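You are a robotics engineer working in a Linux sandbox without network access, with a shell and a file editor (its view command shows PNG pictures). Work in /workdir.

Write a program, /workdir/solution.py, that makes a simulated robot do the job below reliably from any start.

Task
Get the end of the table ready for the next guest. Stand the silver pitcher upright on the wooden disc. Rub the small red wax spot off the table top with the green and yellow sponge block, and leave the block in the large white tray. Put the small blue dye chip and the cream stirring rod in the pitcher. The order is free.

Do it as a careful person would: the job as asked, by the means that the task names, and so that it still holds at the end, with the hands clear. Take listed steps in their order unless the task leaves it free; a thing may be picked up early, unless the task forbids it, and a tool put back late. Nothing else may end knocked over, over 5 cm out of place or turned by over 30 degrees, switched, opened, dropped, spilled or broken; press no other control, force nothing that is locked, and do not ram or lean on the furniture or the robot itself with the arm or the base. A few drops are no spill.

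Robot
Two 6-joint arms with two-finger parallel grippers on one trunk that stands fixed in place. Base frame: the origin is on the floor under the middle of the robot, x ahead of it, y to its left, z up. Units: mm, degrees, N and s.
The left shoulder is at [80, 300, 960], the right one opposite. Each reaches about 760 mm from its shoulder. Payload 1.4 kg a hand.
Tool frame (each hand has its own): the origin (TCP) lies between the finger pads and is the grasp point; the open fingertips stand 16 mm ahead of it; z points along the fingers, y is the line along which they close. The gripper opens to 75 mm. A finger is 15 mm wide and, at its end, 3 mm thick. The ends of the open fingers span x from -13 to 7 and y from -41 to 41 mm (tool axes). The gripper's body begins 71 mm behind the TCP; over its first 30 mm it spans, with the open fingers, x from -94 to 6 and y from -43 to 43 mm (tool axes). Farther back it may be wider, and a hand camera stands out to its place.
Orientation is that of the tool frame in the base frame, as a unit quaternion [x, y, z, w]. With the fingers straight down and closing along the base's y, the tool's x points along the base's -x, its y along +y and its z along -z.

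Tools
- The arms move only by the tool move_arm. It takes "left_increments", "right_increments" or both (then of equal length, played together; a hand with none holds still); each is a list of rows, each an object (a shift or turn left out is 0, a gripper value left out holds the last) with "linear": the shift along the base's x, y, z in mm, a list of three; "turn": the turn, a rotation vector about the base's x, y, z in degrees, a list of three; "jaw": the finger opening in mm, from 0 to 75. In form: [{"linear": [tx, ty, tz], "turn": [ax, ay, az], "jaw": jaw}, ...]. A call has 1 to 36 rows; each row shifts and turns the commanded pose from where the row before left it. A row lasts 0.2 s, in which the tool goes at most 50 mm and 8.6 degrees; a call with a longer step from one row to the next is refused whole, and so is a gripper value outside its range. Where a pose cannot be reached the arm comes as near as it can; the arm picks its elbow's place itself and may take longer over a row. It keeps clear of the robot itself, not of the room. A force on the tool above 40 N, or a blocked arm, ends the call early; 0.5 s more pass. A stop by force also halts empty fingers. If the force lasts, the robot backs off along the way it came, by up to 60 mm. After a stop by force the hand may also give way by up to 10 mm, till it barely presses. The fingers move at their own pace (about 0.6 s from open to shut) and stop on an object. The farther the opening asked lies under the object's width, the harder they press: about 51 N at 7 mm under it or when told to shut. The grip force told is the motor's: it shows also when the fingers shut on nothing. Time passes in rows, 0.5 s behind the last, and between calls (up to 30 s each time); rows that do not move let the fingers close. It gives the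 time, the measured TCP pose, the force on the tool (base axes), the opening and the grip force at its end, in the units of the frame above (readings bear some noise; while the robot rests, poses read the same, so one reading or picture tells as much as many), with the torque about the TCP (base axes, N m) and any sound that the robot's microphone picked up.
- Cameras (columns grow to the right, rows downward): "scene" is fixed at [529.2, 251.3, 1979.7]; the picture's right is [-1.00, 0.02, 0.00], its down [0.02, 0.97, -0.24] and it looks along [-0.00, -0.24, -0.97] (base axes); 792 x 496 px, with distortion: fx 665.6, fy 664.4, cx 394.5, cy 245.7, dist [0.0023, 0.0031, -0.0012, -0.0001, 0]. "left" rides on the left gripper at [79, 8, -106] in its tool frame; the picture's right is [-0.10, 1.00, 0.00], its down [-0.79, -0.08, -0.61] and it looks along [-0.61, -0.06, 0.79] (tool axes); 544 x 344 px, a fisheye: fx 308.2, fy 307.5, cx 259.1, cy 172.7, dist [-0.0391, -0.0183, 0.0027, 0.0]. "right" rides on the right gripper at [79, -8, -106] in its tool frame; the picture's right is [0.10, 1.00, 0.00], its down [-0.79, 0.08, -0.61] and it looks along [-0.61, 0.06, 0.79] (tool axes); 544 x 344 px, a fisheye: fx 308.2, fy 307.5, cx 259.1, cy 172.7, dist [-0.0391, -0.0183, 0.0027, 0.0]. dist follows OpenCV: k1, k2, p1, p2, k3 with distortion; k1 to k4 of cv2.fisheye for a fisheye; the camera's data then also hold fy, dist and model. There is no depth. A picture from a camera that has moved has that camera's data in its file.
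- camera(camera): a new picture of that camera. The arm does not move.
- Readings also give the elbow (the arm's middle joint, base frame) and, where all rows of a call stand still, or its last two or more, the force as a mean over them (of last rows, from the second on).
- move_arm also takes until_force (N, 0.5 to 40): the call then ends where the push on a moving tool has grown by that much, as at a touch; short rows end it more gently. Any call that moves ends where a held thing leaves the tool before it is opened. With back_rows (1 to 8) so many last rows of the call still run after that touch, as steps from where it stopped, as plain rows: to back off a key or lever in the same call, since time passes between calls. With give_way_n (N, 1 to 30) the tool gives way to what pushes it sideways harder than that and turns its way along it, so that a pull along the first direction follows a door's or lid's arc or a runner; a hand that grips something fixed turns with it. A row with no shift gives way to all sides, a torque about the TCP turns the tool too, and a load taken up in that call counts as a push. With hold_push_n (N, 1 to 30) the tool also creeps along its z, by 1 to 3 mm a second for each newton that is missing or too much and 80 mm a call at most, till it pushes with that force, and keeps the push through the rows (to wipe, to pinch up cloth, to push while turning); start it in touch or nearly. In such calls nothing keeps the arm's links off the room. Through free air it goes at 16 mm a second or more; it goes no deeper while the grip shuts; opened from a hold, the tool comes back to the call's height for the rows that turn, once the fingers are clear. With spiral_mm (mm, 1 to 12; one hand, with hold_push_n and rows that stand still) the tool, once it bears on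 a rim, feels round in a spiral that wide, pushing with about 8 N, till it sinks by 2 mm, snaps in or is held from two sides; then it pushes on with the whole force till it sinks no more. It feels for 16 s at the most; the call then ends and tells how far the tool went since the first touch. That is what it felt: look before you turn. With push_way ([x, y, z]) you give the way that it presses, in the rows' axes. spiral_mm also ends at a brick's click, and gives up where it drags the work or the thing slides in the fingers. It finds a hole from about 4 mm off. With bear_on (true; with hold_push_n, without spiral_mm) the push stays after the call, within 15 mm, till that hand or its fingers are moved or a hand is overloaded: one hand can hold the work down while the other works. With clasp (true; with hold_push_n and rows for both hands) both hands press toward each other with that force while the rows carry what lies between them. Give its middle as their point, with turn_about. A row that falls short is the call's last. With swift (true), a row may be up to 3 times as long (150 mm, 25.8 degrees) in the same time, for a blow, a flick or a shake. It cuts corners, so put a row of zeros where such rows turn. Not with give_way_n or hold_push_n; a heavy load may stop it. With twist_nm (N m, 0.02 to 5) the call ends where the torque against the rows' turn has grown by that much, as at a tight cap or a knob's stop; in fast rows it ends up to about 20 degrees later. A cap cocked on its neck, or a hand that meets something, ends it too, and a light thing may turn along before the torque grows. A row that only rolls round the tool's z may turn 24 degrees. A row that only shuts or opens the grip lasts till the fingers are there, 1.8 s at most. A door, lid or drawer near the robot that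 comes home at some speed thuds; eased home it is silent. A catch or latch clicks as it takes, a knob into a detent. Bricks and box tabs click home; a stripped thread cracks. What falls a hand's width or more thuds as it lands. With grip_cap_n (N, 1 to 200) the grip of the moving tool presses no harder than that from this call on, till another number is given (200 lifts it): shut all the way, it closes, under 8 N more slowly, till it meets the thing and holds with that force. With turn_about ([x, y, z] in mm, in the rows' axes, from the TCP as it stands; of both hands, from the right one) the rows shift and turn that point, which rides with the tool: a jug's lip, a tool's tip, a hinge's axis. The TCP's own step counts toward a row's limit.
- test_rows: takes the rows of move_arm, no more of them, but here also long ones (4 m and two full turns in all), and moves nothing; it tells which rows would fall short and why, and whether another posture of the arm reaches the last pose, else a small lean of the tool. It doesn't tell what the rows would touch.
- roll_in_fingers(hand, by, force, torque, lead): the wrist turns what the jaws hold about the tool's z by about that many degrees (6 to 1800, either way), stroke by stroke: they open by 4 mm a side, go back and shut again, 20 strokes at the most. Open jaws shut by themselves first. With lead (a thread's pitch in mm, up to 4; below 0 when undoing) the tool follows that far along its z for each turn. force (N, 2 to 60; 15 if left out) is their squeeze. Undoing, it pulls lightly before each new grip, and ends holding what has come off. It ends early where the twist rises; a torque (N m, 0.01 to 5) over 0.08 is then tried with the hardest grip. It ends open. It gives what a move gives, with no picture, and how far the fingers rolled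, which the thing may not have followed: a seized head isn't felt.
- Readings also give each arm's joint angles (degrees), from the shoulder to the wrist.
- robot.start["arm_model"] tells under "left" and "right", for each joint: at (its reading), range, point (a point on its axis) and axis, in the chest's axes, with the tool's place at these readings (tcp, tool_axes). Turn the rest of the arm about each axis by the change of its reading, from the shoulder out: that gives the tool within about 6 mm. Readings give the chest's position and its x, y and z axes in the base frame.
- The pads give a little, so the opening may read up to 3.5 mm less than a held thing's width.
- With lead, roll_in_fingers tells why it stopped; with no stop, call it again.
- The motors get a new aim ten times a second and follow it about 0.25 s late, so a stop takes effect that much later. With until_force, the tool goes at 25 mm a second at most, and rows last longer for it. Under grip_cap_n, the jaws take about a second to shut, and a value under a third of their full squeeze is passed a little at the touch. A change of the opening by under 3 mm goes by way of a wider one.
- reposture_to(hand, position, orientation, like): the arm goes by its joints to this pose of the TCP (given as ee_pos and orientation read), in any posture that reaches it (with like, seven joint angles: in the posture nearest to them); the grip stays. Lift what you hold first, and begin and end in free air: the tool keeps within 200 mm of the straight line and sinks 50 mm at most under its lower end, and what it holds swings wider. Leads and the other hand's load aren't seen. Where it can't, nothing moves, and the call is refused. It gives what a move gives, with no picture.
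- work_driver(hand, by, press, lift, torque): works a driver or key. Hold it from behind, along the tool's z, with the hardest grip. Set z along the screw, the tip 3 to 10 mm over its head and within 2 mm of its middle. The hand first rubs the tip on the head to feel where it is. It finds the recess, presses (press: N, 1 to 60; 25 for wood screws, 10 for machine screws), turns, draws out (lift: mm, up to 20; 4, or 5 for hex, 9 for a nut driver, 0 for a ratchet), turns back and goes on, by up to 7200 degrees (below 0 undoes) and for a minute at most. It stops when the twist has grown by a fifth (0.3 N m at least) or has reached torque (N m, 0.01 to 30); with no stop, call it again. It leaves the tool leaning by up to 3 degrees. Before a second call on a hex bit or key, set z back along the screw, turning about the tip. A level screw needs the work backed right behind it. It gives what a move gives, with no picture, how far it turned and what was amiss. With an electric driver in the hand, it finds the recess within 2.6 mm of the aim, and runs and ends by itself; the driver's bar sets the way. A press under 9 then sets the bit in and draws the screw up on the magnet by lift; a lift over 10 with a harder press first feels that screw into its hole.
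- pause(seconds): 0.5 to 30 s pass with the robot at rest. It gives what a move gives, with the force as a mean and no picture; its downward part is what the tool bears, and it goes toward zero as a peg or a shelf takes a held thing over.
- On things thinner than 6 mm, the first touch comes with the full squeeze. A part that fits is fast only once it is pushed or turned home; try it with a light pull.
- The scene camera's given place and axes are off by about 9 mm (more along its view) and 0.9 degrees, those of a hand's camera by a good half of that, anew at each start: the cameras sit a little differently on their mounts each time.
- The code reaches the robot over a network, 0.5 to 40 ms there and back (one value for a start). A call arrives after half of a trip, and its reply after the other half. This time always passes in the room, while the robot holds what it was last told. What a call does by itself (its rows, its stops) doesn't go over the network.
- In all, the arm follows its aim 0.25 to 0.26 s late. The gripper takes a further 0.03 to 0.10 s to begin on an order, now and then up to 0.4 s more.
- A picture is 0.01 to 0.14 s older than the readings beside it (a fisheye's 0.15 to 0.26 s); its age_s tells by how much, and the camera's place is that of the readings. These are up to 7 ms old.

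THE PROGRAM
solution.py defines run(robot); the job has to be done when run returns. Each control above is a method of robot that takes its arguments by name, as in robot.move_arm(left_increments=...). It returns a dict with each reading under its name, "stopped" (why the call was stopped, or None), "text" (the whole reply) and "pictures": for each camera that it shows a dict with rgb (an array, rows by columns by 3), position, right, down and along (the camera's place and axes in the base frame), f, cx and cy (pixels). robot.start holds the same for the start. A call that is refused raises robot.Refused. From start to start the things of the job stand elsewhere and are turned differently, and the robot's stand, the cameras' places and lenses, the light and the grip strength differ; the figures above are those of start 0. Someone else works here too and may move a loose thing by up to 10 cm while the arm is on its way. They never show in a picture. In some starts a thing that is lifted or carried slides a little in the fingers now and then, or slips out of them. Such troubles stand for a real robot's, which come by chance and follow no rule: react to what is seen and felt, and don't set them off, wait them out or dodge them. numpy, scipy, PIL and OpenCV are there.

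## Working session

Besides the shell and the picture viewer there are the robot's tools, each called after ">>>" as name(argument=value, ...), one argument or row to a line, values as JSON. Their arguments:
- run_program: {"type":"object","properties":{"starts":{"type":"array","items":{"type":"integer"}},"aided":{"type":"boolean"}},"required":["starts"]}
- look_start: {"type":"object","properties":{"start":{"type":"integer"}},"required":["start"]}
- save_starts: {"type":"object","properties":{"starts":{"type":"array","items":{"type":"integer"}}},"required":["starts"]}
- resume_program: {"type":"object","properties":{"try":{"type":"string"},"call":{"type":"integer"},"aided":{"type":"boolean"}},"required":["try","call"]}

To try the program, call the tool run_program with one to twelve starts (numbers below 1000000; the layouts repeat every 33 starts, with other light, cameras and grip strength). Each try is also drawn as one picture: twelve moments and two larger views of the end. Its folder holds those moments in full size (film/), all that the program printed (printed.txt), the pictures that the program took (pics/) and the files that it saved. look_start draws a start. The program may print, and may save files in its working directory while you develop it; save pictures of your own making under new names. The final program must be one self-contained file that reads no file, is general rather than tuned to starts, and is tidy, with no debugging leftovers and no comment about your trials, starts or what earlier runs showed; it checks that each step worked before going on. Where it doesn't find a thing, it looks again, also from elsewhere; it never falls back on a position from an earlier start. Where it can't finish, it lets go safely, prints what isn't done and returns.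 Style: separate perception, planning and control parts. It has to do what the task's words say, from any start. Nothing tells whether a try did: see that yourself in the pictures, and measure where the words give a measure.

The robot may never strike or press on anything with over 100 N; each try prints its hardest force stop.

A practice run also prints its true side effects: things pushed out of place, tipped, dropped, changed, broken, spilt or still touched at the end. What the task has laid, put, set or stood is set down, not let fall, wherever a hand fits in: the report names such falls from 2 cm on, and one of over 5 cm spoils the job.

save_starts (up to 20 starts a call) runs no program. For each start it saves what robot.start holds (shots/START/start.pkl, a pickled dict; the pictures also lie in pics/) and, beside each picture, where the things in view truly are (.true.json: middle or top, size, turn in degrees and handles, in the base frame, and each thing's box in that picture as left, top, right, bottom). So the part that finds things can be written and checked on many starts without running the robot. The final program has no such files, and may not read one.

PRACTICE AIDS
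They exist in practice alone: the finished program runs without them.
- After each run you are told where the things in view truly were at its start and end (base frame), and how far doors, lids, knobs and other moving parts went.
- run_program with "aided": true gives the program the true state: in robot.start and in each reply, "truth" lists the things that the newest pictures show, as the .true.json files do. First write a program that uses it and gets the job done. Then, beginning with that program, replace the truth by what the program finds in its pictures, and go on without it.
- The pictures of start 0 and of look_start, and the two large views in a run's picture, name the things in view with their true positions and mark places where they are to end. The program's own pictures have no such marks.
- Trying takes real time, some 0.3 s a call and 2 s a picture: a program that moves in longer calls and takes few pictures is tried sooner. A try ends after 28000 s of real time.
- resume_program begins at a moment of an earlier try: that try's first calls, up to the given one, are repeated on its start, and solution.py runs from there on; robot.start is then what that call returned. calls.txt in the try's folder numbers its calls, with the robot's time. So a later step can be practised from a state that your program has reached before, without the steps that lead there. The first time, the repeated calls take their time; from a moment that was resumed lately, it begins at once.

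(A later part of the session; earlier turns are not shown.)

```bash
cd /workdir; sed -n 1,330p parts/p5_plan.py
```

```text
# ======================================================================================
# Planning: grips, places to put things, and the choice among them
# ======================================================================================

# How each thing is handled: the openings before and after the grip, the squeeze, and the range of openings
# that show it to be held.
Hold = namedtuple("Hold", "before after squeeze widths")
HOLDS = {"pitcher": Hold(46, 46, 200, (2, 26)), "sponge": Hold(75, 75, 12, (8, 62)), "chip": Hold(50, 29, 30, (8, 27)),
         "rod": Hold(42, 32, 40, (4, 20)), "tray": Hold(40, 40, 20, (0, 40))}
STAND_OFF = 45.0
BACKED_OFF = frame((0, 0, -STAND_OFF))
PAD = np.array([[x, 0, z] for z in np.arange(FINGERTIP, -45, -1.0)
                for x in np.arange(FINGER_FRONT, np.interp(-z, -FINGER_Z, FINGER_BACK), -1.0)])


def pinches(point, yaw, leans, cover):
    """Tool frames that close level along a heading, either way round, and lean about it.

    The fingers reach down to the point, and the lowest cover mm of their pads are centred over it."""
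    frames = []
    for flip, lean in itertools.product((-90, 90), leans):
        axes = turn(2, yaw + flip) @ turn(1, lean) @ FINGERS_DOWN
        pad = PAD @ axes.T
        part = pad[pad[:, 2] < pad[:, 2].min() + cover]
        frames.append(frame(point - np.append((part.min(0) + part.max(0))[:2] / 2, part[:, 2].min()), axes))
    return np.array(frames)


def lean_of(tools):
    return 180 - tilt_of(tools)


def either_way(*leans):
    return np.unique([sign * lean for lean in leans for sign in (1, -1)])


def pitcher_grips():
    """Pinches of the wall below the rim, clear of handle and spout, and of the handle."""
    wall = np.vstack([pinches((PITCHER_RADIUS + 1, 0, PITCHER_HEIGHT - depth), 0, either_way(*leans), depth)
                      for depth, leans in ((30, (0, 15, 30, 40)), (25, (48, 54)), (20, (60,)), (16, (65,)))])
    rim = np.vstack([standing(0, 0, 0, side * angle) @ wall for side in (1, -1) for angle in range(40, 151, 10)])
    handle = np.vstack([pinches((HANDLE_X[0] + 2, 0, HANDLE_Z[1] - depth), 90, either_way(*leans), depth)
                        for depth, leans in ((45, (20, 30, 40, 48, 55, 62)), (35, (55, 62, 68)), (26, (62, 68, 74)))])
    handle = handle[handle[:, 0, 2] < 0]
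    return np.vstack([rim, handle]), np.append((np.maximum(lean_of(rim) - 48, 0) / 18) ** 2,
                                               (np.maximum(handle[:, 2, 3] - 70, 0) / 20) ** 2)


def sponge_grips():
    """Pinches across the sponge; a leaning hand holds it a little higher, and nearer to the arm."""
    frames = np.vstack([pinches((0, 0, 8 + lean / 10), 90, either_way(lean), SPONGE_HEIGHT - 8 - lean / 10)
                        for lean in (0, 10, 20, 30, 38, 45)])
    return shifted(frames, -15 * frames[:, :3, 2] * [1, 0, 0]), (lean_of(frames) / 45) ** 2


def chip_grips():
    """Pinches from all sides but the sharp corners, best across two of the chip's faces."""
    yaws, faces = np.arange(35, 146, 10), np.degrees(np.arctan2(CHIP_LENGTH, CHIP_WIDTH))
    frames = np.array([pinches((0, 0, 1.5), yaw, either_way(0, 12, 22, 30, 36, 41, 45, 50, 55), 8) for yaw in yaws])
    askew = np.abs(np.minimum(yaws, 180 - yaws) - faces)
    return frames.reshape(-1, 4, 4), ((lean_of(frames) / 50) ** 2 + 0.5 * (askew[:, None] / 35) ** 2).ravel()


def rod_grips():
    """Pinches of the knob, also rolled about the rod."""
    frames, costs = [], []
    for x, roll in itertools.product((52, 64, 76), np.arange(-60, 61, 12)):
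        axis = frame(rod_axis([x])[0])
        level = pinches((0, 0, -ROD_THICK), 90, np.arange(-48, 49, 12), 2 * ROD_THICK)
        frames.append(axis @ frame(axes=turn(0, roll)) @ level)
        costs.append(0.5 * (lean_of(level) / 48) ** 2 + 0.5 * (roll / 45) ** 2 + 0.3 * (x > 70))
    return np.vstack(frames), np.concatenate(costs)


WALL_SLOPE = np.degrees(np.arctan2(TRAY_SLOPE, TRAY_HEIGHT))


def straddling_opening(grip):
    """The opening that leaves the tray's wall just loose between the fingers, so that they cannot tilt it."""
    return 10 + 25 * np.tan(np.arcsin(abs(grip[2, 1])) - np.radians(WALL_SLOPE))


def tray_grips():
    """The fingers astride the sloping wall along its straight parts; to reach farther, they may slope more than it."""
    walls, costs = [], []
    for more in (0, 8, 16, 24):
        slope = turn(1, WALL_SLOPE + more)
        walls.append(frame((-TRAY_SLOPE / 3, 0, TRAY_HEIGHT - 13), slope) @ pinches((0, 0, -10), 0, np.arange(-45, 46, 15), 23))
        costs.append((lean_of(walls[-1]) / 70) ** 2 + (more / 20) ** 2)
    points, normals = along_polygon(ring(TRAY_LENGTH, TRAY_WIDTH, 50, 0), 30)
    straight = np.abs(normals).max(1) > 0.999
    points, normals = points[straight], normals[straight]
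    off_middle = np.abs(points[:, 0] * normals[:, 1] - points[:, 1] * normals[:, 0])
    frames = standing(*points.T, 0, heading(normals))[:, None] @ np.vstack(walls)
    return frames.reshape(-1, 4, 4), (np.concatenate(costs) + (off_middle[:, None] / 200) ** 2).ravel()


# For each thing: the tool's frames in the thing's own, and what speaks against each of them.
GRIPS = {"pitcher": pitcher_grips(), "sponge": sponge_grips(), "chip": chip_grips(), "rod": rod_grips(),
         "tray": tray_grips()}

# Where a thing may go, in the frame of a base thing: its goals, the poses from which it goes straight to them,
# and what speaks against each.  A station of the tool tells these of the tool instead of its load.
Station = namedtuple("Station", "base goals entries costs of_tool", defaults=[False])

# A step of the job: a hand takes a thing with a grip, tips it so far as it lifts it, and brings it to the chosen
# goal of each station in turn.
Transfer = namedtuple("Transfer", "cost thing hand grip tip stations choices")
NO_TRANSFER = Transfer(np.inf, None, None, None, 0, (), ())
EXTRA_STEP = 1.5


def strain(value, least, ample):
    """0 where a margin is ample, rising to 1 where it is the least that will do, and infinite below."""
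    return np.where(value < least, np.inf, (np.maximum(ample - value, 0) / (ample - least)) ** 2)


def from_above(base, goals, height, costs):
    kept = np.isfinite(costs)
    return Station(base, goals[kept], shifted(goals[kept], height * UP), costs[kept])


# The hand reaches farther the more it leans, so it may tip what it lifts: degrees, and what speaks against it.
TIPS = {0: 0.0, 10: 0.3, 20: 0.9}


def raised(poses, height, tip, toward):
    """Upright things lifted clear of a height, and tipped toward a point."""
    outward = unit((poses[..., :3, 3] - toward) * [1, 1, 0])
    return frame(poses[..., :3, 3] + (height + 55 * np.sin(np.radians(tip))) * UP,
                 from_rotvec(np.cross(outward, UP) * tip) @ poses[..., :3, :3])


def grid(xs, ys, z, yaws):
    x, y, yaw = box(xs, ys, yaws).T
    return standing(x, y, z, yaw)


# How deep the hand goes into the pitcher: its lean, and the tool's place outward of the axis and above the foot.
DIPS = ((20, -4, 62), (25, 2, 61), (30, 10, 62), (35, 18, 61), (40, 22, 68), (45, 24, 78), (50, 22, 86),
        (55, 18, 94), (60, 12, 104), (65, 0, 113))


def chip_station():
    """The fingers as deep in the pitcher as the hand allows; it may lean more while it comes over the rim."""
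    def dipped(lean, out, z):
        return frame((out, 0, z), turn(1, -lean) @ FINGERS_DOWN)

    ways = np.array([between(dipped(lean + more, out - more / 2, PITCHER_HEIGHT + 34), dipped(lean, out, z),
                             np.linspace(0, 1, 6)) for lean, out, z in DIPS for more in (0, 10, 20)])
    ways = (standing(0, 0, 0, np.arange(0, 360, 10))[:, None, None] @ ways).reshape(-1, 6, 4, 4)
    spheres = np.vstack([HAND_BODY, finger_spheres(HOLDS["chip"].after)])
    ways = ways[[(distance_to("pitcher", place(way, spheres[:, :3])) - spheres[:, 3]).min() > 2.5 for way in ways]]
    costs = (ways[:, -1, 2, 3] - 61) / 18 + gap_between(ways[:, 0], ways[:, -1])[1] / 80
    return Station("pitcher", ways[:, -1], ways[:, 0], costs, of_tool=True)


def rod_station():
    """The rod leaning in the pitcher, away from the handle; it comes from above or along its length."""
    yaws = np.arange(45, 316, 15)
    rolls = [frame(rod_axis([0])[0], turn(0, roll)) @ frame(-rod_axis([0])[0]) for roll in range(-100, 101, 20)]
    goals = np.vstack([standing(0, 0, 0, yaws) @ leaning_rod(-40, 5) @ roll for roll in rolls])
    outward = unit(goals[:, :3, 0] * [1, 1, 0])
    entries = np.vstack([shifted(goals, (PITCHER_HEIGHT + 12) * UP + out * outward) for out in (25, 70)])
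    return Station("pitcher", np.vstack([goals, goals]), entries, np.zeros(len(entries)))


FILLING_STATIONS = {"chip": chip_station(), "rod": rod_station()}


class Planner:
    """Chooses hands, grips and goals among the things as they stand, or as they are imagined to."""

    def __init__(self, world, failures=(), poses=None):
        self.world, self.failures = world, failures
        self.poses = world.poses() if poses is None else poses
        self.picks = {}

    def imagine(self, thing, pose):
        """A planner for when a thing, with all that rides on it, stands elsewhere."""
        change, moved = pose @ inverse(self.poses[thing]), self.load(thing)
        return type(self)(self.world, self.failures,
                          {name: change @ old if name in moved else old for name, old in self.poses.items()})

    def after(self, transfer):
        """A planner for when a transfer has been made."""
        station = transfer.stations[-1]
        return self.imagine(transfer.thing, self.poses[station.base] @ station.goals[transfer.choices[-1]])

    def space(self, hand, *without):
        return Space(self.world, hand, self.poses, without)

    def knows(self, *things):
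        return all(thing in self.poses for thing in things)

    def is_in_tray(self, thing):
        return self.knows(thing, "tray") and in_tray(self.poses["tray"], self.poses[thing][:3, 3], TRAY_SLOPE)

    def load(self, thing):
        """A thing and all that moves with it."""
        if thing == "tray":
            return [name for name in self.poses if name != "table" and self.is_in_tray(name)]
        return [thing, *self.world.riding_with(thing)]

    def room_around(self, thing, poses, *without):
        """How far a thing would be from the others at some poses; only the sponge may come on the wax."""
        space = self.space(None, "table", *self.load(thing), *without)
        if thing != "sponge" and self.world.has_wax():
            space.poses["wax"] = self.poses["table"] @ frame(self.world.wax.mean(0))
        return space.body_gaps(poses, BODIES[thing])

    def nearer_hand(self, thing):
        return min(SIDE, key=lambda hand: flat_distance(self.poses[thing], frame(arm_base(hand))))

    # ---- what speaks against poses of the tool

    def reach_cost(self, hand, *tools):
        return 2 * strain(np.min([leeway(self.world.rough_joints(hand, t)) for t in tools], 0), 3, 12)

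    def room_cost(self, hand, opening, tools, without=()):
        """The fingers may come nearer to things than the rest of the arm, and nearest to the table."""
        tools, space = np.array(tools), self.space(hand, *without)
        body = space.arm_gaps(self.world.rough_joints(hand, tools), HAND_BODY).min(0)
        space.poses["table"] = shifted(space.poses["table"], -7 * UP)
        fingers = space.body_gaps(tools, finger_spheres(opening)).min(0)
        return 3 * strain(body, 0, 20) + 4 * strain(fingers, 0, 9)

    def with_rough_room(self, costs, hand, tools, without):
        """Some costs, each with a quickly found lower bound of its room cost added."""
        costs, kept = costs.copy(), np.isfinite(costs)
        costs[kept] += 3 * strain(self.space(hand, *without).body_gaps(tools[kept], HAND_CORNERS), 0, 20)
        return costs

    def lifted(self, hand, thing, tip):
        """A thing's pose once it is just clear of what it stood on or in; the tray is only slid."""
        pose = self.poses[thing]
        if thing == "tray":
            return pose
        if self.is_in_tray(thing):
            return raised(pose, TRAY_HEIGHT + 18, tip, arm_base(hand))
        return raised(shifted(pose, 8 * unit((arm_base(hand) - pose[:3, 3]) * [1, 1, 0])), 20, tip, arm_base(hand))

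    def pick_costs(self, hand, thing):
        """For each grip, the cost of taking and lifting a thing with it, and how far the thing is tipped."""
        if (hand, thing) not in self.picks:
            (grips, costs), hold = GRIPS[thing], HOLDS[thing]
            tools = self.poses[thing] @ grips
            costs = costs + self.reach_cost(hand, tools, tools @ BACKED_OFF)
            for failure in self.failures:
                if (failure.hand, failure.thing) == (hand, thing):
                    costs += 0.7 * (np.max(gap_between(grips, failure.grip), 0) < 12)
            kept = np.isfinite(costs)
            way = [tools[kept] @ frame((0, 0, -back)) for back in (0, STAND_OFF / 3, STAND_OFF)]
            costs[kept] += self.room_cost(hand, hold.before, way)
            kept, tips = np.isfinite(costs), list(TIPS)[:1 if thing == "tray" else None]
            lifts = np.full((len(tips), len(grips)), np.inf)
            for row, tip in zip(lifts, tips):
                tools = self.lifted(hand, thing, tip) @ grips[kept]
                row[kept] = TIPS[tip] + self.reach_cost(hand, tools) + self.room_cost(hand, 20, [tools], self.load(thing))
            self.picks[hand, thing] = costs + lifts.min(0), np.array(tips)[lifts.argmin(0)]
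        return self.picks[hand, thing]

    def pick_cost(self, thing):
        return min(self.pick_costs(hand, thing)[0].min() for hand in SIDE)

    def place_bounds(self, hand, thing, grips, station):
        """For each grip and goal: the tool's poses, their cost for reach alone, and a lower bound of all their cost."""
        goals, entries = (self.poses[station.base] @ poses @ grips[:, None] for poses in station[1:3])
        ways = [goals, entries] + [goals @ BACKED_OFF] * (not station.of_tool)
        reach = station.costs + self.reach_cost(hand, *ways)
        return ways, reach, self.with_rough_room(reach, hand, goals, self.ignored(thing, station))

    def ignored(self, thing, station):
        """What is no obstacle at a station; one of the tool already keeps clear of its base."""
        return self.load(thing) + [station.base] * station.of_tool

    def place_costs(self, hand, thing, grips, station, before, slack=0.3):
        """For each grip, the cost of its best goal, and that goal's number.

        before is each grip's cost so far; grips that cannot come within slack of the best are passed over."""
        if station.of_tool and len(grips) > 1:
            costs, choices = self.place_costs(hand, thing, grips[:1], station, np.zeros(1))
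            return costs.repeat(len(grips)), choices.repeat(len(grips))
        ways, reach, bounds = self.place_bounds(hand, thing, np.eye(4)[None] if station.of_tool else grips, station)
        costs, choices = np.full(len(grips), np.inf), np.zeros(len(grips), int)
        for _ in range(15):
            hopes = np.where(bounds < costs[:, None], bounds + before[:, None], np.inf)
            order = np.argsort(hopes, axis=None)[:80]
            pairs = np.unravel_index(order[hopes.flat[order] < (costs + before).min(initial=99) + slack], hopes.shape)
            if not len(pairs[0]):
                break
            exact = reach[pairs] + self.room_cost(hand, HOLDS[thing].after, [way[pairs] for way in ways],
                                                  self.ignored(thing, station))
            bounds[pairs] = np.inf
            for grip, goal, cost in zip(*pairs, exact):
                if cost < costs[grip]:
                    costs[grip], choices[grip] = cost, goal
        return costs, choices

    def transfer(self, thing, *stations):
        """The best hand and grip to take a thing to some stations in turn."""
        best = NO_TRANSFER
        for hand in SIDE:
            costs, tips = self.pick_costs(hand, thing)
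            kept = np.flatnonzero(costs < best.cost)
            if not len(kept):
                continue
            grips, costs, choices = GRIPS[thing][0][kept], costs[kept], []
            for number, station in reversed(list(enumerate(stations))):
                more, choice = self.place_costs(hand, thing, grips, station, costs, 0.3 + 3 * number)
                costs = costs + more
                choices.insert(0, choice)
            if costs.min() < best.cost:
                index = np.argmin(costs)
                best = Transfer(costs[index], thing, hand, grips[index], tips[kept[index]], stations,
                                [choice[index] for choice in choices])
        return best

    def goal_for_load(self, hand, station):
        """The number of the best goal that is still free for what a hand holds, or None."""
        thing = self.world.held(hand)
        grip = inverse(self.poses[thing]) @ self.world.tool(hand)
        if station.base != "pitcher":
            room = self.room_around(thing, self.poses[station.base] @ station.goals, station.base)
            station = station._replace(costs=station.costs + strain(room, 1, 12))
        costs, choices = self.place_costs(hand, thing, grip[None], station, np.zeros(1))
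        return choices[0] if np.isfinite(costs[0]) else None
```

```bash
cd /workdir; sed -n 330,640p parts/p5_plan.py
```

```text
    def viewpoint(self, hand, tool):
        """A posture some way short of a grip, from which the hand's camera shows the thing."""
        tools = np.array([raised(tool @ frame((0, 0, -back)), up, tip, arm_base(hand))
                          for tip in (0, 12, 24) for back, up in ((90, 20), (100, 0), (70, 0))] + [tool @ BACKED_OFF])
        costs = self.reach_cost(hand, tools) + self.room_cost(hand, 50, [tools]) + 0.15 * np.arange(len(tools))
        return self.world.joints_to(hand, tools[np.argmin(costs)])

    def lookouts(self, hand):
        """Postures from which a hand's camera shows the near end of the table, from several sides."""
        base, s = arm_base(hand), SIDE[hand]
        toward = heading(place(self.poses["table"], np.array([[60.0, 0, 0]]))[0] - base)
        return [joints_for(hand, aimed_tool(hand, base + out * turn(2, toward + s * aside)[:, 0] + up * UP, pitch, s * roll))
                for out, aside, up, pitch, roll in ((330, 0, 130, 20, 0), (400, 0, 100, 25, 35), (500, 10, 160, 62, 0),
                                                    (430, 35, 140, 45, 0), (430, -20, 140, 45, 0))]

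    def way_out(self, hand):
        """The tool's pose after the short straight move that best gets an empty hand clear."""
        tool, spheres = self.world.tool(hand), carried_spheres(self.world, hand)
        inward = unit((arm_base(hand) - tool[:3, 3]) * [1, 1, 0])
        shifts = STAND_OFF * unit(np.array([-tool[:3, 2], UP - tool[:3, 2], UP, UP + inward, inward, 0 * UP]))
        joints = self.world.rough_joints(hand, frame(tool[:3, 3] + np.linspace(0.25, 1, 4)[:, None, None] * shifts, tool[:3, :3]))
        gaps = np.minimum(self.space(hand).arm_gaps(joints, spheres), 12).sum(0) - np.arange(len(shifts))
        return shifted(tool, shifts[np.argmax(np.where(leeway(joints).min(0) > 0, gaps, -999))])

    # ---- stations

    def disc_station(self):
        """The pitcher in the middle of the disc, or if need be a little nearer to an arm."""
        disc = self.poses["disc"]
        nearer = [10 * unit((arm_base(hand) - disc[:3, 3]) * [1, 1, 0]) @ disc[:3, :3] for hand in SIDE]
        goals = np.vstack([grid([x], [y], DISC_HEIGHT, range(0, 360, 8)) for x, y, _ in [np.zeros(3), *nearer]])
        room = self.room_around("pitcher", disc @ goals, "disc")
        return from_above("disc", goals, 20, np.linalg.norm(goals[:, :2, 3], axis=1) / 10 + strain(room, 3, 25))

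    def tray_station(self):
        """The sponge flat on the tray's floor."""
        goals = grid(np.linspace(-150, 150, 21), np.linspace(-60, 60, 7), TRAY_FLOOR, range(0, 360, 15))
        corners = np.abs(place(goals, PIECES["sponge"]["foam"])[..., :2]).max(1)
        to_wall = (np.array([TRAY_LENGTH, TRAY_WIDTH]) / 2 - TRAY_SLOPE - corners).min(1)
        goals, to_wall = goals[to_wall > 4], to_wall[to_wall > 4]
        room = self.room_around("sponge", self.poses["tray"] @ goals, "tray")
        costs = 1.5 * strain(to_wall, 4, 25) + 2 * strain(room, 12, FAR)
        goals, costs = goals[np.isfinite(costs)], costs[np.isfinite(costs)]
        toward = place(inverse(self.poses["tray"]), arm_base(self.nearer_hand("tray"))[None])[0]
        return Station("tray", np.vstack([goals] * len(TIPS)),
                       np.vstack([raised(goals, TRAY_HEIGHT + 10, tip, toward) for tip in TIPS]),
                       np.concatenate([costs + cost for cost in TIPS.values()]))

    def wax_station(self):
        """The sponge on the wax, with room to rub."""
        x, y, _ = self.world.wax.mean(0)
        goals = grid([x], [y], 0, range(0, 360, 10))
        return from_above("table", goals, 30, 2 * strain(self.room_around("sponge", self.poses["table"] @ goals), 12, FAR))

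    def table_station(self, thing):
        """Free places on the table, off the way that the tray has to go back."""
        goals = grid(np.arange(70, 321, 25), np.arange(-225, 226, 25), 0, range(0, 360, 30))
        poses = self.poses["table"] @ goals
        borne = over_table(self.poses["table"], place(poses, BODIES[thing][::5, :3]), 8).all(1) | (thing == "pitcher")
        costs = np.where(borne & over_table(self.poses["table"], poses[:, :3, 3], 65), 0.0, np.inf)
        for planner in self.with_tray_at_home():
            kept = np.isfinite(costs)
            costs[kept] += strain(planner.room_around(thing, poses[kept]), 12, FAR)
        return from_above("table", goals, 20, costs)

    def with_tray_at_home(self):
        """This planner, and if the tray has been drawn from its place, one for when it is back."""
        home = self.world.tray_home
        return [self] + ([] if home is None else [self.imagine("tray", self.poses["table"] @ home)])

    def aside_station(self, thing):
        """Free places out of the tray's way toward the robot, from which a thing is easily taken on."""
        station = self.table_station(thing)
        poses = self.poses["table"] @ station.goals
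        costs = station.costs + self.regrip_costs(thing, poses, self.onward_costs(thing)).clip(0, 4) / 2
        if self.knows("tray") and self.world.tray_home is None:
            tray = self.poses["tray"]
            drawn = shifted(tray, 150 * unit((arm_base(self.nearer_hand("tray")) - tray[:3, 3]) * [1, 1, 0]))
            local = place(inverse(drawn), poses[:, :3, 3])[:, :2]
            outside = box_distance(local, 0, (TRAY_LENGTH / 2, TRAY_WIDTH / 2))
            costs += 1.5 * strain(outside, -TRAY_WIDTH, 130) * (self.is_in_tray("pitcher") or thing == "sponge")
        return station._replace(costs=costs)

    def onward_costs(self, thing):
        """For each hand and grip, roughly how hard it is to bring a thing to where it has to end."""
        grips, costs = GRIPS[thing]
        if thing == "pitcher" and self.knows("disc") or thing == "sponge" and self.knows("tray"):
            station = self.disc_station() if thing == "pitcher" else self.tray_station()
            return {hand: costs + self.place_bounds(hand, thing, grips, station)[2].min(1, initial=np.inf) for hand in SIDE}
        return {hand: np.where(costs < 0.1, costs, np.inf) for hand in SIDE}

    def regrip_costs(self, thing, poses, onward):
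        """For each of some poses of a thing, roughly how hard it is to take it on from there."""
        costs = np.full(len(poses), np.inf)
        for hand, later in onward.items():
            kept = np.isfinite(later)
            tools = poses[:, None] @ GRIPS[thing][0][kept]
            reach = later[kept] + self.reach_cost(hand, tools, tools @ BACKED_OFF, shifted(tools, 30 * UP))
            costs = np.minimum(costs, self.with_rough_room(reach, hand, tools, self.load(thing)).min(1, initial=np.inf))
        return costs

    def filling(self, thing):
        return self.transfer(thing, FILLING_STATIONS[thing])

    def staging_station(self, fillings):
        """Places where the pitcher can be filled, and from which it best goes on to the disc."""
        table, spots = self.poses["table"], grid(np.arange(75, 330, 25), np.arange(-200, 201, 25), 0, [0])
        far = {hand: (np.maximum(flat_distance(table @ spots, frame(arm_base(hand))) - 430, 0) / 70) ** 2 for hand in SIDE}
        rough = 0.2 * sum(far.values())
        for planner in self.with_tray_at_home():
            space = planner.space(None, "table", *self.load("pitcher"))
            rough += strain(space.body_gaps(table @ spots, padded([(0, 0, 15)], PITCHER_RADIUS)), 16, FAR)
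        for thing in fillings:
            rough += np.min([self.pick_costs(hand, thing)[0].min().clip(0, 9) + far[hand] for hand in SIDE], 0)
            rough += 3 * strain(flat_distance(table @ spots, self.poses[thing]), 0, 220)
        onward = self.onward_costs("pitcher")
        goals, costs = [np.zeros((0, 4, 4))], [[]]
        while np.isfinite(rough.min()) and len(goals) < 7 and sum(np.min(c, initial=9) < 1.5 for c in costs) < 3:
            spot = spots[np.argmin(rough)]
            rough[flat_distance(spots, spot) < 45] = np.inf
            goals.append(spot @ standing(0, 0, 0, np.arange(0, 360, 10)))
            costs.append(self.staging_costs(table @ goals[-1], fillings, onward))
        return from_above("table", np.vstack(goals), 20, np.concatenate(costs))

    def to_disc_costs(self, poses, onward):
        """Roughly how hard it is to get the pitcher to the disc from some poses; at worst it is turned once more."""
        easiest = min(later.min() for later in onward.values())
        return np.minimum(self.regrip_costs("pitcher", poses, onward), min(easiest, 9) + 2 * EXTRA_STEP)

    def staging_costs(self, poses, fillings, onward):
        """What speaks against each way of turning the pitcher at one place."""
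        costs = self.to_disc_costs(poses, onward)
        for planner in self.with_tray_at_home():
            costs += strain(planner.room_around("pitcher", poses), 10, FAR)
        for thing in fillings:
            costs += 2 * strain(flat_distance(poses @ frame((HANDLE_X[1], 0, 0)), self.poses[thing]), 0, 150)
        if np.isfinite(costs.min()):
            there = self.imagine("pitcher", poses[np.argmin(costs)])
            costs += sum(min(there.filling(thing).cost, 12) for thing in fillings)
        return costs

    def slide_cost(self, goal):
        """What speaks against sliding the tray straight to a pose: things in its way, or too little table under it."""
        there = self.imagine("tray", goal)
        heavy = [there.poses[thing][:3, 3] for thing in self.load("tray") if thing in ("tray", "pitcher")]
        if not over_table(self.poses["table"], np.array(heavy), 30).all():
            return np.inf
        least = min(8, self.room_around("tray", self.poses["tray"]) - 1)
        return strain(self.room_around("tray", between(self.poses["tray"], goal, np.linspace(0.2, 1, 5))), least, 30).max()

    def pull_station(self, left_over):
        """The tray drawn toward the robot; left_over tells what is still to overcome from there."""
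        tray = self.poses["tray"]
        toward = heading(arm_base(self.nearer_hand("tray")) - tray[:3, 3])
        goals, costs = [], []
        for angle, length in itertools.product(toward + np.arange(-40, 41, 20), range(40, 201, 20)):
            goals.append(shifted(tray, length * turn(2, angle)[:, 0]))
            cost = self.slide_cost(goals[-1]) + length / 100
            hopeful = cost < min(costs, default=np.inf)
            costs.append(cost + left_over(self.imagine("tray", goals[-1])) if hopeful else np.inf)
        return from_above("table", inverse(self.poses["table"]) @ np.array(goals), 0, np.array(costs))

    def home_station(self):
        """The tray back where it stood, or as near to that as it can go."""
        home = self.poses["table"] @ self.world.tray_home
        shorts = np.array([0, 10, 20])
        goals = frame(home[:3, 3] + shorts[:, None] * unit((self.poses["tray"] - home)[:3, 3]), home[:3, :3])
        costs = shorts / 15 + [self.slide_cost(goal) / 2 for goal in goals]
        return from_above("table", inverse(self.poses["table"]) @ goals, 0, costs)


# ======================================================================================
# Planning: the order of the steps
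# ======================================================================================

ON_DISC, AT_HOME = 22.0, 25.0
MOST_FAILURES, MOST_RUBBINGS = 6, 5


def cheapest(*transfers):
    return min(transfers, key=lambda transfer: transfer.cost)


class Strategy(Planner):
    """Chooses the next step from how things stand, so that the job goes on from whatever has happened."""

    def is_in_pitcher(self, thing):
        return self.world.holders.get(thing) == "pitcher"

    def pitcher_is_on_disc(self):
        return self.knows("pitcher", "disc") and flat_distance(self.poses["pitcher"], self.poses["disc"]) < ON_DISC

    def sponge_is_in_tray(self):
        return self.is_in_tray("sponge") and \
            in_tray(self.poses["tray"], place(self.poses["sponge"], PIECES["sponge"]["foam"]), TRAY_SLOPE / 2).all()

    def tray_is_away(self):
        home = self.world.tray_home
        if home is None:
            return False
        shift, angle = gap_between(self.poses["tray"], self.poses["table"] @ home)
        return shift > AT_HOME or 12 < angle < 168

    def undone(self):
        done = {"the wax spot is not rubbed off": self.world.wax is not None and not len(self.world.wax),
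                "the sponge is not in the tray": self.sponge_is_in_tray(),
                "the chip is not in the pitcher": self.is_in_pitcher("chip"),
                "the rod is not in the pitcher": self.is_in_pitcher("rod"),
                "the pitcher is not on the disc": self.pitcher_is_on_disc(),
                "the tray is not back in its place": not self.tray_is_away()}
        return [text for text, is_done in done.items() if not is_done]

    def may_take(self, thing):
        return self.knows(thing) and sum(failure.thing == thing for failure in self.failures) < MOST_FAILURES

    def wiping(self):
        """The wax's station, for as long as there is wax and rubbing may still help."""
        return [self.wax_station()] if self.world.has_wax() and self.world.rubbings < MOST_RUBBINGS else []

    def next_step(self):
        """The first kind of step that is easy; the harder they all are, the more roundabout kinds are weighed."""
        kinds = [self.sponge_to_tray, self.wipe_only, self.tray_back, self.pitcher_step, self.tray_nearer,
                 self.make_room]
        steps = []
        for limit, count in ((2.2, 5), (3.2, 5), (5.5, 5), (np.inf, 6)):
            for number, kind in enumerate(kinds[:count]):
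                if number == len(steps):
                    steps.append(kind())
                if steps[number].cost < limit:
                    return steps[number]
        return NO_TRANSFER

    def sponge_to_tray(self):
        if not (self.may_take("sponge") and self.knows("tray")) or self.sponge_is_in_tray() and not self.wiping():
            return NO_TRANSFER
        return self.transfer("sponge", *self.wiping(), self.tray_station())

    def wipe_only(self):
        if not (self.may_take("sponge") and self.wiping()):
            return NO_TRANSFER
        step = self.transfer("sponge", *self.wiping(), self.aside_station("sponge"))
        return self.own_cost(step)

    def own_cost(self, transfer):
        """A transfer without the share of its cost that stands for later steps."""
        if not transfer.hand:
            return transfer
        return transfer._replace(cost=transfer.cost - transfer.stations[-1].costs[transfer.choices[-1]])

    def tray_back(self, last=False):
        """Slides the tray back once it is no longer needed near, or as the last thing to be done."""
        needed = self.is_in_tray("pitcher") or not self.sponge_is_in_tray() or self.wiping()
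        if not (self.tray_is_away() and self.may_take("tray")) or needed and not last:
            return NO_TRANSFER
        return self.transfer("tray", self.home_station())

    def pitcher_step(self):
        """Fills the pitcher where it is, takes it to the disc to be filled there, or takes it to a place between."""
        if not (self.may_take("pitcher") and self.knows("disc")):
            return NO_TRANSFER
        fillings = [thing for thing in ("chip", "rod")
                    if self.may_take(thing) and not self.is_in_pitcher(thing) and np.isfinite(self.pick_cost(thing))]
        on_disc = self.pitcher_is_on_disc()
        if on_disc and not fillings:
            return NO_TRANSFER
        plans = []
        direct = NO_TRANSFER if on_disc else self.transfer("pitcher", self.disc_station())
        if direct.hand:
            there = self.after(direct)
            plans.append((direct.cost + sum(there.filling(thing).cost for thing in fillings), direct))
        if fillings:
            steps = [self.filling(thing) for thing in fillings]
            later = 0 if on_disc else min(direct.cost, self.pick_cost("pitcher") + 2 * EXTRA_STEP)
            plans.append((sum(step.cost for step in steps) + later + 0.2, steps[0]))
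        detour = EXTRA_STEP * (1 + on_disc)
        if min([total for total, _ in plans], default=np.inf) > self.pick_cost("pitcher") + detour + 0.8:
            staging = self.transfer("pitcher", self.staging_station(fillings))
            plans.append((staging.cost + detour, self.own_cost(staging)))
        total, step = min(plans, key=lambda plan: plan[0], default=(np.inf, NO_TRANSFER))
        return step if np.isfinite(total) else NO_TRANSFER

    def tray_nearer(self):
        """Draws the tray nearer, to get the pitcher out of it or the sponge into it."""
        def left_over(planner):
            if for_pitcher:
                return planner.pick_cost("pitcher")
            return planner.onward_costs("sponge")[self.nearer_hand("tray")].min()

        for_pitcher = self.is_in_tray("pitcher")
        if not self.may_take("tray") or not for_pitcher and (self.sponge_is_in_tray() or not self.may_take("sponge")):
            return NO_TRANSFER
        step = self.transfer("tray", self.pull_station(lambda planner: 1.5 * left_over(planner)))
        if not step.hand or left_over(self.after(step)) > left_over(self) - 1:
            return NO_TRANSFER
        return step._replace(cost=max(self.own_cost(step).cost, left_over(self.after(step)), 0 if for_pitcher else 2.5))

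    def make_room(self):
        """Sets a small thing aside, or lays it down turned, if that lets the job go on."""
        best = NO_TRANSFER
        for thing in ("sponge", "chip", "rod"):
            if self.may_take(thing) and not self.is_in_pitcher(thing) and not self.is_in_tray(thing):
                step = self.own_cost(self.transfer(thing, self.aside_station(thing)))
                if step.cost < best.cost:
                    there = self.after(step)
                    then = cheapest(there.sponge_to_tray(), there.tray_back(), there.pitcher_step(), there.tray_nearer())
                    best = cheapest(best, step._replace(cost=max(step.cost, then.cost + 1)))
        return best
```

```bash
cd /workdir; cat parts/p4_space.py; sed -n 165,270p parts/p0_base.py
```

```text
# ======================================================================================
# Planning: free space, and ways through it
# ======================================================================================

FAR = 45.0


def box_distance(points, middle, half, corner=0.0):
    """The signed distance from a box with rounded corners, in two or three dimensions."""
    beyond = np.abs(points - middle) - (np.asarray(half) - corner)
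    return np.linalg.norm(np.maximum(beyond, 0), axis=-1) + np.minimum(beyond.max(-1), 0) - corner


def segment_distance(points, start, end):
    along, offset = np.subtract(end, start), points - start
    return np.linalg.norm(offset - np.clip(offset @ along / (along @ along), 0, 1)[..., None] * along, axis=-1)


def distance_to(thing, points):
    """The signed distance of points, given in a thing's frame, from its surface."""
    if thing == "table":
        return box_distance(points, (TABLE_LENGTH / 2, 0, -200), (TABLE_LENGTH / 2, TABLE_WIDTH / 2, 200))
    if thing == "stand":
        return box_distance(points, (0, 0, 450), (135, 480, 450))
    if thing == "sponge":
        return box_distance(points, (0, 0, SPONGE_HEIGHT / 2), np.array([SPONGE_LENGTH, SPONGE_WIDTH, SPONGE_HEIGHT]) / 2)
    if thing == "chip":
        return box_distance(points, (0, 0, 0), (CHIP_LENGTH / 2, CHIP_WIDTH / 2, CHIP_HEIGHT), 6)
    if thing == "rod":
        tip, neck, end = rod_axis([-ROD_HALF + ROD_THIN, ROD_NECK + ROD_THICK, ROD_HALF - ROD_THICK])
        return np.minimum(segment_distance(points, tip, neck) - ROD_THIN, segment_distance(points, neck, end) - ROD_THICK)
    if thing == "tray":
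        section = np.stack([box_distance(points[..., :2], 0, (TRAY_LENGTH / 2, TRAY_WIDTH / 2), 30), points[..., 2]], -1)
        foot = (-TRAY_SLOPE - 2, 0)
        return np.minimum(segment_distance(section, (-4, TRAY_HEIGHT - 4), foot),
                          segment_distance(section, foot, (-TRAY_WIDTH, 0))) - TRAY_FLOOR
    section = np.stack([np.hypot(points[..., 0], points[..., 1]), points[..., 2]], -1)
    if thing in ("disc", "wax"):
        return box_distance(section, 0, (DISC_RADIUS, DISC_HEIGHT) if thing == "disc" else (WAX_RADIUS, 1))
    if thing == "jar":
        return np.minimum(box_distance(section, 0, (JAR_RADIUS + 5, JAR_HEIGHT)),
                          box_distance(section, 0, (WICK_RADIUS + 8, WICK_HEIGHT)))
    foot, (inner, outer), (low, high) = (PITCHER_RADIUS - 1.5, 1.5), HANDLE_X, HANDLE_Z
    return np.minimum.reduce([
        segment_distance(section, foot, (PITCHER_LIP - 1.5, PITCHER_HEIGHT - 1.5)) - 1.5,
        segment_distance(section, foot, (0, 1.5)) - 1.5,
        segment_distance(points, (-PITCHER_LIP, 0, PITCHER_HEIGHT - 12), (-PITCHER_LIP - 5, 0, PITCHER_HEIGHT - 4)) - 4,
        box_distance(points, ((inner + outer) / 2, 0, (low + high) / 2),
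                     ((outer - inner) / 2, HANDLE_HALF_WIDTH, (high - low) / 2)),
        box_distance(points, ((PITCHER_LIP + outer) / 2, 0, high - 6), ((outer - PITCHER_LIP) / 2, HANDLE_HALF_WIDTH, 6)),
        box_distance(points, (PITCHER_LIP + 5, 0, high - 16), (6, HANDLE_HALF_WIDTH + 2, 17))])


def padded(points, radius):
    """Spheres as rows of x, y, z and radius."""
    return np.column_stack([points, np.broadcast_to(radius, len(points))])


ROD_STATIONS = np.linspace(-ROD_HALF + ROD_THIN, ROD_HALF - ROD_THICK, 36)

# Spheres that stand for each thing while it is carried, and how far each thing extends from its origin.
BODIES = {
    "sponge": padded(box(np.linspace(-1, 1, 9), np.linspace(-1, 1, 7), (0, 1, 2))
                     * [SPONGE_LENGTH / 2, SPONGE_WIDTH / 2, SPONGE_HEIGHT / 2], 0),
    "chip": padded(PIECES["chip"]["chip"], 0),
    "rod": padded(rod_axis(ROD_STATIONS), np.where(ROD_STATIONS > ROD_NECK, ROD_THICK, ROD_THIN)),
    "pitcher": padded(np.vstack([circle(r, z, 32) for r, z in ((20, 0), (40, 0), (PITCHER_RADIUS, 0), (60, 18),
                                                               (60.5, 36), (61, 70), (PITCHER_LIP, PITCHER_HEIGHT))]
                                + [box(HANDLE_X, (-HANDLE_HALF_WIDTH, HANDLE_HALF_WIDTH), np.linspace(*HANDLE_Z, 7))]), 0),
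    "tray": padded(np.vstack([padded(along_polygon(ring(TRAY_LENGTH - inset, TRAY_WIDTH - inset, 30, 0), 10)[0], z)
                              for inset, z in ((2 * TRAY_SLOPE, 2), (TRAY_SLOPE, 20), (0, TRAY_HEIGHT - 4))]), 0),
}
EXTENT = {"table": np.inf, "stand": np.inf, "tray": 245, "pitcher": 160, "disc": 62, "jar": 130, "sponge": 64,
          "chip": 20, "rod": 92, "wax": WAX_RADIUS}


# The hand as spheres in the tool's frame, padded more where its shape and place are less sure.
HAND_BODY = np.vstack([padded(PALM, 5), padded(MOTORS, 7), padded(CAMERA_ARM, 6)])
HAND_CORNERS = np.vstack([padded(box((-94, 6), (-43, 43), (-71,)), 5), padded(CAMERA_ARM[-12:], 6)])


def finger_spheres(opening):
    fingers = np.vstack([finger_points(opening, side) for side in (1, -1)])
    return padded(fingers, np.interp(fingers[:, 2], (-60, 6), (3, 0)))


def carried_spheres(world, hand):
    """The spheres of a hand and of all that rides with it, in its tool's frame."""
    spheres = [HAND_BODY, finger_spheres(world.opening(hand))]
    for thing in world.riding_with(hand):
        relative = inverse(world.tool(hand)) @ world.pose(thing)
        spheres.append(padded(place(relative, BODIES[thing][:, :3]), BODIES[thing][:, 3]))
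    return np.vstack(spheres)


class Space:
    """The room for one arm among some things, the other arm being parked."""

    def __init__(self, world, hand, poses=None, without=()):
        self.world, self.hand = world, hand
        poses = world.poses() if poses is None else poses
        self.poses = {thing: pose for thing, pose in {**poses, "stand": np.eye(4)}.items() if thing not in without}

    def gaps(self, points, radii):
        """For each set of spheres, its least distance from the things."""
        gaps = np.full(points.shape[:-1], FAR)
        radii = np.broadcast_to(radii, gaps.shape)
        for thing, pose in self.poses.items():
            if np.isfinite(EXTENT[thing]):
                near = np.square(points - pose[:3, 3]).sum(-1) < np.square(EXTENT[thing] + FAR + radii)
            else:
                near = points[..., 2] < TABLE_Z + FAR + radii
            distance = distance_to(thing, (points[near] - pose[:3, 3]) @ pose[:3, :3]) - radii[near]
            gaps[near] = np.minimum(gaps[near], distance)
        return gaps.min(-1)

    def body_gaps(self, poses, spheres):
        """The clearance of some spheres that ride in each of some frames."""
        flat = poses.reshape(-1, 4, 4)
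        gaps = [self.gaps(place(flat[i:i + 400], spheres[:, :3]), spheres[:, 3]) for i in range(0, len(flat), 400)]
        return np.concatenate(gaps + [[]]).reshape(poses.shape[:-2])

    def arm_gaps(self, joints, spheres):
        """The clearance of the arm, and of spheres that ride with its tool, at some joint readings."""
        joints = np.nan_to_num(joints)
        centres, radii = arm_spheres(self.hand, joints)
        return np.minimum(self.body_gaps(self.world.tool_at(self.hand, joints), spheres),
                          self.gaps(centres[..., 3:, :], radii[3:] + 5))

    def route(self, start, goal):
        """Joint readings along a short and free way between two postures, or None.

        A load is kept over the table where that can be done, and the pitcher is kept upright."""
        spheres, load = carried_spheres(self.world, self.hand), self.world.held(self.hand)
        grip = inverse(self.world.tool(self.hand)) @ self.world.pose(load or self.hand)
        ways = self.arcs(start, goal, grip if load == "pitcher" else None)
        tools = tool_pose(self.hand, ways)
        places = tools[..., :3, 3]
        steps = np.linalg.norm(np.diff(places, axis=1), axis=-1) + 1.5 * np.abs(np.diff(ways, axis=1)).max(-1)
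        lengths = steps.sum(1) + 20 * np.maximum(6 - leeway(ways).min(1), 0)
        if load:
            lengths += 2 * (steps * ~over_table(self.poses["table"], (tools @ grip)[:, 1:, :3, 3], 25)).sum(1)
        ample, end_gaps = 22 if load == "pitcher" else 32, self.arm_gaps(np.array([start, goal]), spheres)
        best, least = None, np.inf
        for index in np.argsort(lengths):
            if lengths[index] >= least:
                break
            apart = np.linalg.norm(places[index, :, None] - places[index, [0, -1]], axis=-1)
            enough = (end_gaps - 2 + 0.25 * apart).min(1)
            for every in (4, 1):
                gaps = self.arm_gaps(ways[index, ::every], spheres)
                margin = gaps[gaps < enough[::every]].min(initial=ample)
                cost = lengths[index] + 20 * (ample - margin) if margin >= 7 else np.inf
                if cost >= least:
                    break
            else:
                best, least = ways[index], cost
        return best

    def arcs(self, start, goal, upright):
        """Ways between two postures that bulge upward and toward the arm's base, the hand leaning more on them."""
        leans = (0, 15, 32) if upright is None else (0, 8)
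        up, inward, lean, late, early = np.array(list(itertools.product(
            (0, 20, 45, 80, 130, 190), (0, 40, 100, 180), leans, (0, 0.2), (0, 0.2)))).T[..., None, None]
        time = np.linspace(0, 1, 49)[:, None]
        share = np.clip((time - late) / (1 - late - early), 0, 1)
        bulge = np.sin(np.pi / 2 * np.minimum(np.minimum(time, 1 - time) / 0.3, 1))
        tools, ends = tool_pose(self.hand, start + share * (goal - start)), tool_pose(self.hand, np.array([start, goal]))
        outward = unit((tools[..., :3, 3] - arm_base(self.hand)) * [1, 1, 0])
        tools[..., 2:3, 3] = ends[0, 2, 3] + share * (ends[1, 2, 3] - ends[0, 2, 3])
        tools[..., :3, 3] += bulge * (up * UP - inward * outward)
        turns = np.cross(outward, UP) * lean * bulge
        if upright is not None:
            first, last = (ends @ upright)[:, :3, 2]
            turns += np.degrees(np.cross((tools @ upright)[..., :3, 2], first + share * (last - first)))
        tools[..., :3, :3] = from_rotvec(turns.reshape(-1, 3)).reshape(turns.shape + (3,)) @ tools[..., :3, :3]
        ways = joints_for(self.hand, tools)
        least = min(2, leeway(start), leeway(goal)) - 0.5
        return ways[(leeway(ways).min(1) >= least) & (np.abs(np.diff(ways, axis=1)).max((1, 2)) < 15)]


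def leeway(joints):
    """How far joint readings are from the arm's limits, in degrees or in steps of 2 mm of reach."""
    bend = np.radians(np.maximum(joints[..., 2] - STRAIGHT_ELBOW, 0))
    reach = (np.linalg.norm(UPPER_ARM) + np.linalg.norm(FOREARM)) * (1 - np.cos(bend / 2))
    limits = np.minimum(joints - JOINT_LOW, JOINT_HIGH - joints).min(-1)
    return np.nan_to_num(np.minimum(limits, reach / 2), nan=-99)
    bend = np.arccos(np.where(np.abs(cosine) <= 1, cosine, np.nan))
    shoulder = np.degrees(np.arctan2(out, up) - np.arctan2(b * np.sin(bend), a + b * np.cos(bend)))
    elbow = np.degrees(bend) + STRAIGHT_ELBOW
    return np.stack([-s * yaw, shoulder, elbow, np.degrees(pitch) - shoulder - elbow + 180,
                     90 + s * swing, s * roll], -1)


def aimed_tool(hand, position, pitch, roll=0.0, swing=0.0):
    """A tool pose whose fingers lean outward, away from the arm's base, by pitch."""
    position = np.asarray(position, float)
    axes = turn(2, heading(position - arm_base(hand))) @ turn(1, -np.asarray(pitch)) @ turn(0, swing)
    return frame(position, axes @ turn(2, roll) @ FINGERS_DOWN)


def ring(length, width, corner, z, count=4):
    """The outline of a rounded rectangle at a height, anticlockwise."""
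    points = []
    for quarter, (sx, sy) in enumerate([(1, 1), (-1, 1), (-1, -1), (1, -1)]):
        for angle in (quarter + np.linspace(0, 1, count)) * np.pi / 2:
            points.append([sx * (length / 2 - corner) + corner * np.cos(angle),
                           sy * (width / 2 - corner) + corner * np.sin(angle), z])
    return np.array(points)


def circle(radius, z, count=48):
    angle = np.arange(count) * 2 * np.pi / count
    return np.stack([radius * np.cos(angle), radius * np.sin(angle), np.full(count, float(z))], 1)


def box(xs, ys, zs):
    return np.array(list(itertools.product(xs, ys, zs)), float)


def rod_axis(xs):
    return np.array([[x, 0, ROD_AXIS_Z + ROD_SLOPE * x] for x in xs])


def leaning_rod(tip_x, gap):
    """The rod in the pitcher's frame, with its thin end on the floor and its knob a gap above the rim at +x."""
    tip = np.stack(np.broadcast_arrays(tip_x, 0, 3 + ROD_THIN + gap / 2), -1)
    to_rim = np.array([PITCHER_RADIUS, 0, PITCHER_HEIGHT]) - tip
    rise = np.arctan2(to_rim[..., 2], to_rim[..., 0]) + np.arcsin((ROD_THICK + gap) / np.linalg.norm(to_rim, axis=-1))
    return frame(tip, turn(1, -np.degrees(rise - ROD_SLOPE))) @ frame(-rod_axis([-ROD_HALF + ROD_THIN])[0])


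def rod_piece(radius, start, end):
    return np.vstack([circle(radius, x, 12)[:, [2, 0, 1]] + [0, 0, ROD_AXIS_Z + ROD_SLOPE * x] for x in (start, end)])


# Each thing's frame lies under its middle, on what it stands on.  The table's is the middle of its near
# edge with x along its length; x points to the pitcher's handle and to the rod's thick end.
TABLE_Z, TABLE_WIDTH, TABLE_LENGTH, TABLE_THICKNESS = 900.0, 576.0, 1600.0, 30.0
TRAY_LENGTH, TRAY_WIDTH, TRAY_HEIGHT, TRAY_FLOOR, TRAY_SLOPE = 422.0, 236.0, 40.0, 4.0, 17.0
PITCHER_RADIUS, PITCHER_LIP, PITCHER_HEIGHT = 59.5, 62.0, 112.0
HANDLE_X, HANDLE_Z, HANDLE_HALF_WIDTH = (106.5, 117.5), (23.0, 100.5), 11.0
DISC_RADIUS, DISC_HEIGHT = 60.0, 14.0
SPONGE_LENGTH, SPONGE_WIDTH, SPONGE_HEIGHT = 90.0, 60.0, 32.0
CHIP_LENGTH, CHIP_WIDTH, CHIP_HEIGHT = 30.0, 20.5, 11.5
ROD_HALF, ROD_NECK, ROD_THIN, ROD_THICK, ROD_AXIS_Z, ROD_SLOPE = 90.0, 33.0, 4.0, 8.0, 7.0, 0.033
JAR_RADIUS, JAR_HEIGHT, WICK_RADIUS, WICK_HEIGHT = 26.0, 50.0, 20.0, 122.0
WAX_RADIUS = 25.0

CHIP_FACE = np.array([[1, 0, 0], [0, 1, 0], [-1, 0, 0], [0, -1, 0]]) * [CHIP_LENGTH / 2, CHIP_WIDTH / 2, 0]

# The convex pieces of each thing, as their corner points.
PIECES = {
    "table": {"table": box((0, TABLE_LENGTH), (-TABLE_WIDTH / 2, TABLE_WIDTH / 2), (0,))},
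    "tray": {"tray": np.vstack([ring(TRAY_LENGTH, TRAY_WIDTH, 30, TRAY_HEIGHT),
                                ring(TRAY_LENGTH, TRAY_WIDTH, 30, TRAY_HEIGHT - 4),
                                ring(TRAY_LENGTH - 2 * TRAY_SLOPE, TRAY_WIDTH - 2 * TRAY_SLOPE, 15, 1)])},
    "pitcher": {"body": np.vstack([circle(PITCHER_RADIUS, 3), circle(PITCHER_LIP, PITCHER_HEIGHT)]),
                "grip": box(HANDLE_X, (-HANDLE_HALF_WIDTH, HANDLE_HALF_WIDTH), HANDLE_Z),
                "bar": box((PITCHER_RADIUS, HANDLE_X[1]), (-HANDLE_HALF_WIDTH, HANDLE_HALF_WIDTH),
                           (HANDLE_Z[1] - 12, HANDLE_Z[1]))},
    "disc": {"disc": np.vstack([circle(DISC_RADIUS, 3), circle(DISC_RADIUS, DISC_HEIGHT)])},
    "sponge": {"scourer": np.vstack([ring(SPONGE_LENGTH + 1, SPONGE_WIDTH + 1, 7, z) for z in (25, SPONGE_HEIGHT)]),
               "foam": np.vstack([ring(SPONGE_LENGTH, SPONGE_WIDTH, 8, z) for z in (0, 25)])},
    "chip": {"chip": np.vstack([CHIP_FACE, CHIP_FACE + [0, 0, CHIP_HEIGHT]])},
    "rod": {"shaft": rod_piece(ROD_THIN, -ROD_HALF, ROD_NECK), "knob": rod_piece(ROD_THICK, ROD_NECK, ROD_HALF)},
    "jar": {"jar": np.vstack([circle(JAR_RADIUS, 0, 16), circle(JAR_RADIUS, JAR_HEIGHT, 16)])},
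}

# A finger's sections along the tool's z: how far it reaches toward -x, and how thick it is.
FINGER_Z = np.array([16.0, 8.0, 0.0, -10.0, -20.0, -30.0, -40.0, -50.0, -65.0])
FINGER_BACK = np.array([-9.0, -15.0, -22.0, -31.0, -40.0, -51.0, -67.0, -96.0, -97.0])
FINGER_THICKNESS = np.array([3.0, 4.5, 6.0, 8.0, 12.0, 16.0, 20.0, 25.0, 26.0])
FINGER_FRONT = 6.0


def finger_points(opening, side):
    """Points on one finger's surface, in the tool's frame."""
    return (FINGER + [0, opening / 2, 0]) * [1, side, 1]


def finger_section(z):
    back, thickness = (np.interp(-z, -FINGER_Z, values) for values in (FINGER_BACK, FINGER_THICKNESS))
    return box(np.linspace(back, FINGER_FRONT, int((FINGER_FRONT - back) / (6 if z > -25 else 11)) + 2),
               (0, thickness), (z,))


FINGER = np.vstack([finger_section(z) for z in (16, 11, 6, 0, -6, -12, -19, -26, -34, -42, -50, -60)])
PALM = np.vstack([box(np.linspace(-94, 6, 9), np.linspace(-43, 43, 8), (-71,)),
                  box(np.linspace(-94, 6, 7), (-43, 43), (-86, -100)), box((-94, 6), (-22, 0, 22), (-86, -100))])
MOTORS = np.vstack([circle(radius, z, 10) + [-44, 0, 0] for radius, z in ((30, -115), (34, -140), (38, -180))])
CAMERA_ARM = np.vstack([box((10, 25, 40, 55), (-8, 8), (-106,)), box((70, 102), (-20, 0, 20), (-114,)),
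                        box((86,), (-20, 0, 20), (-98, -130))])
```

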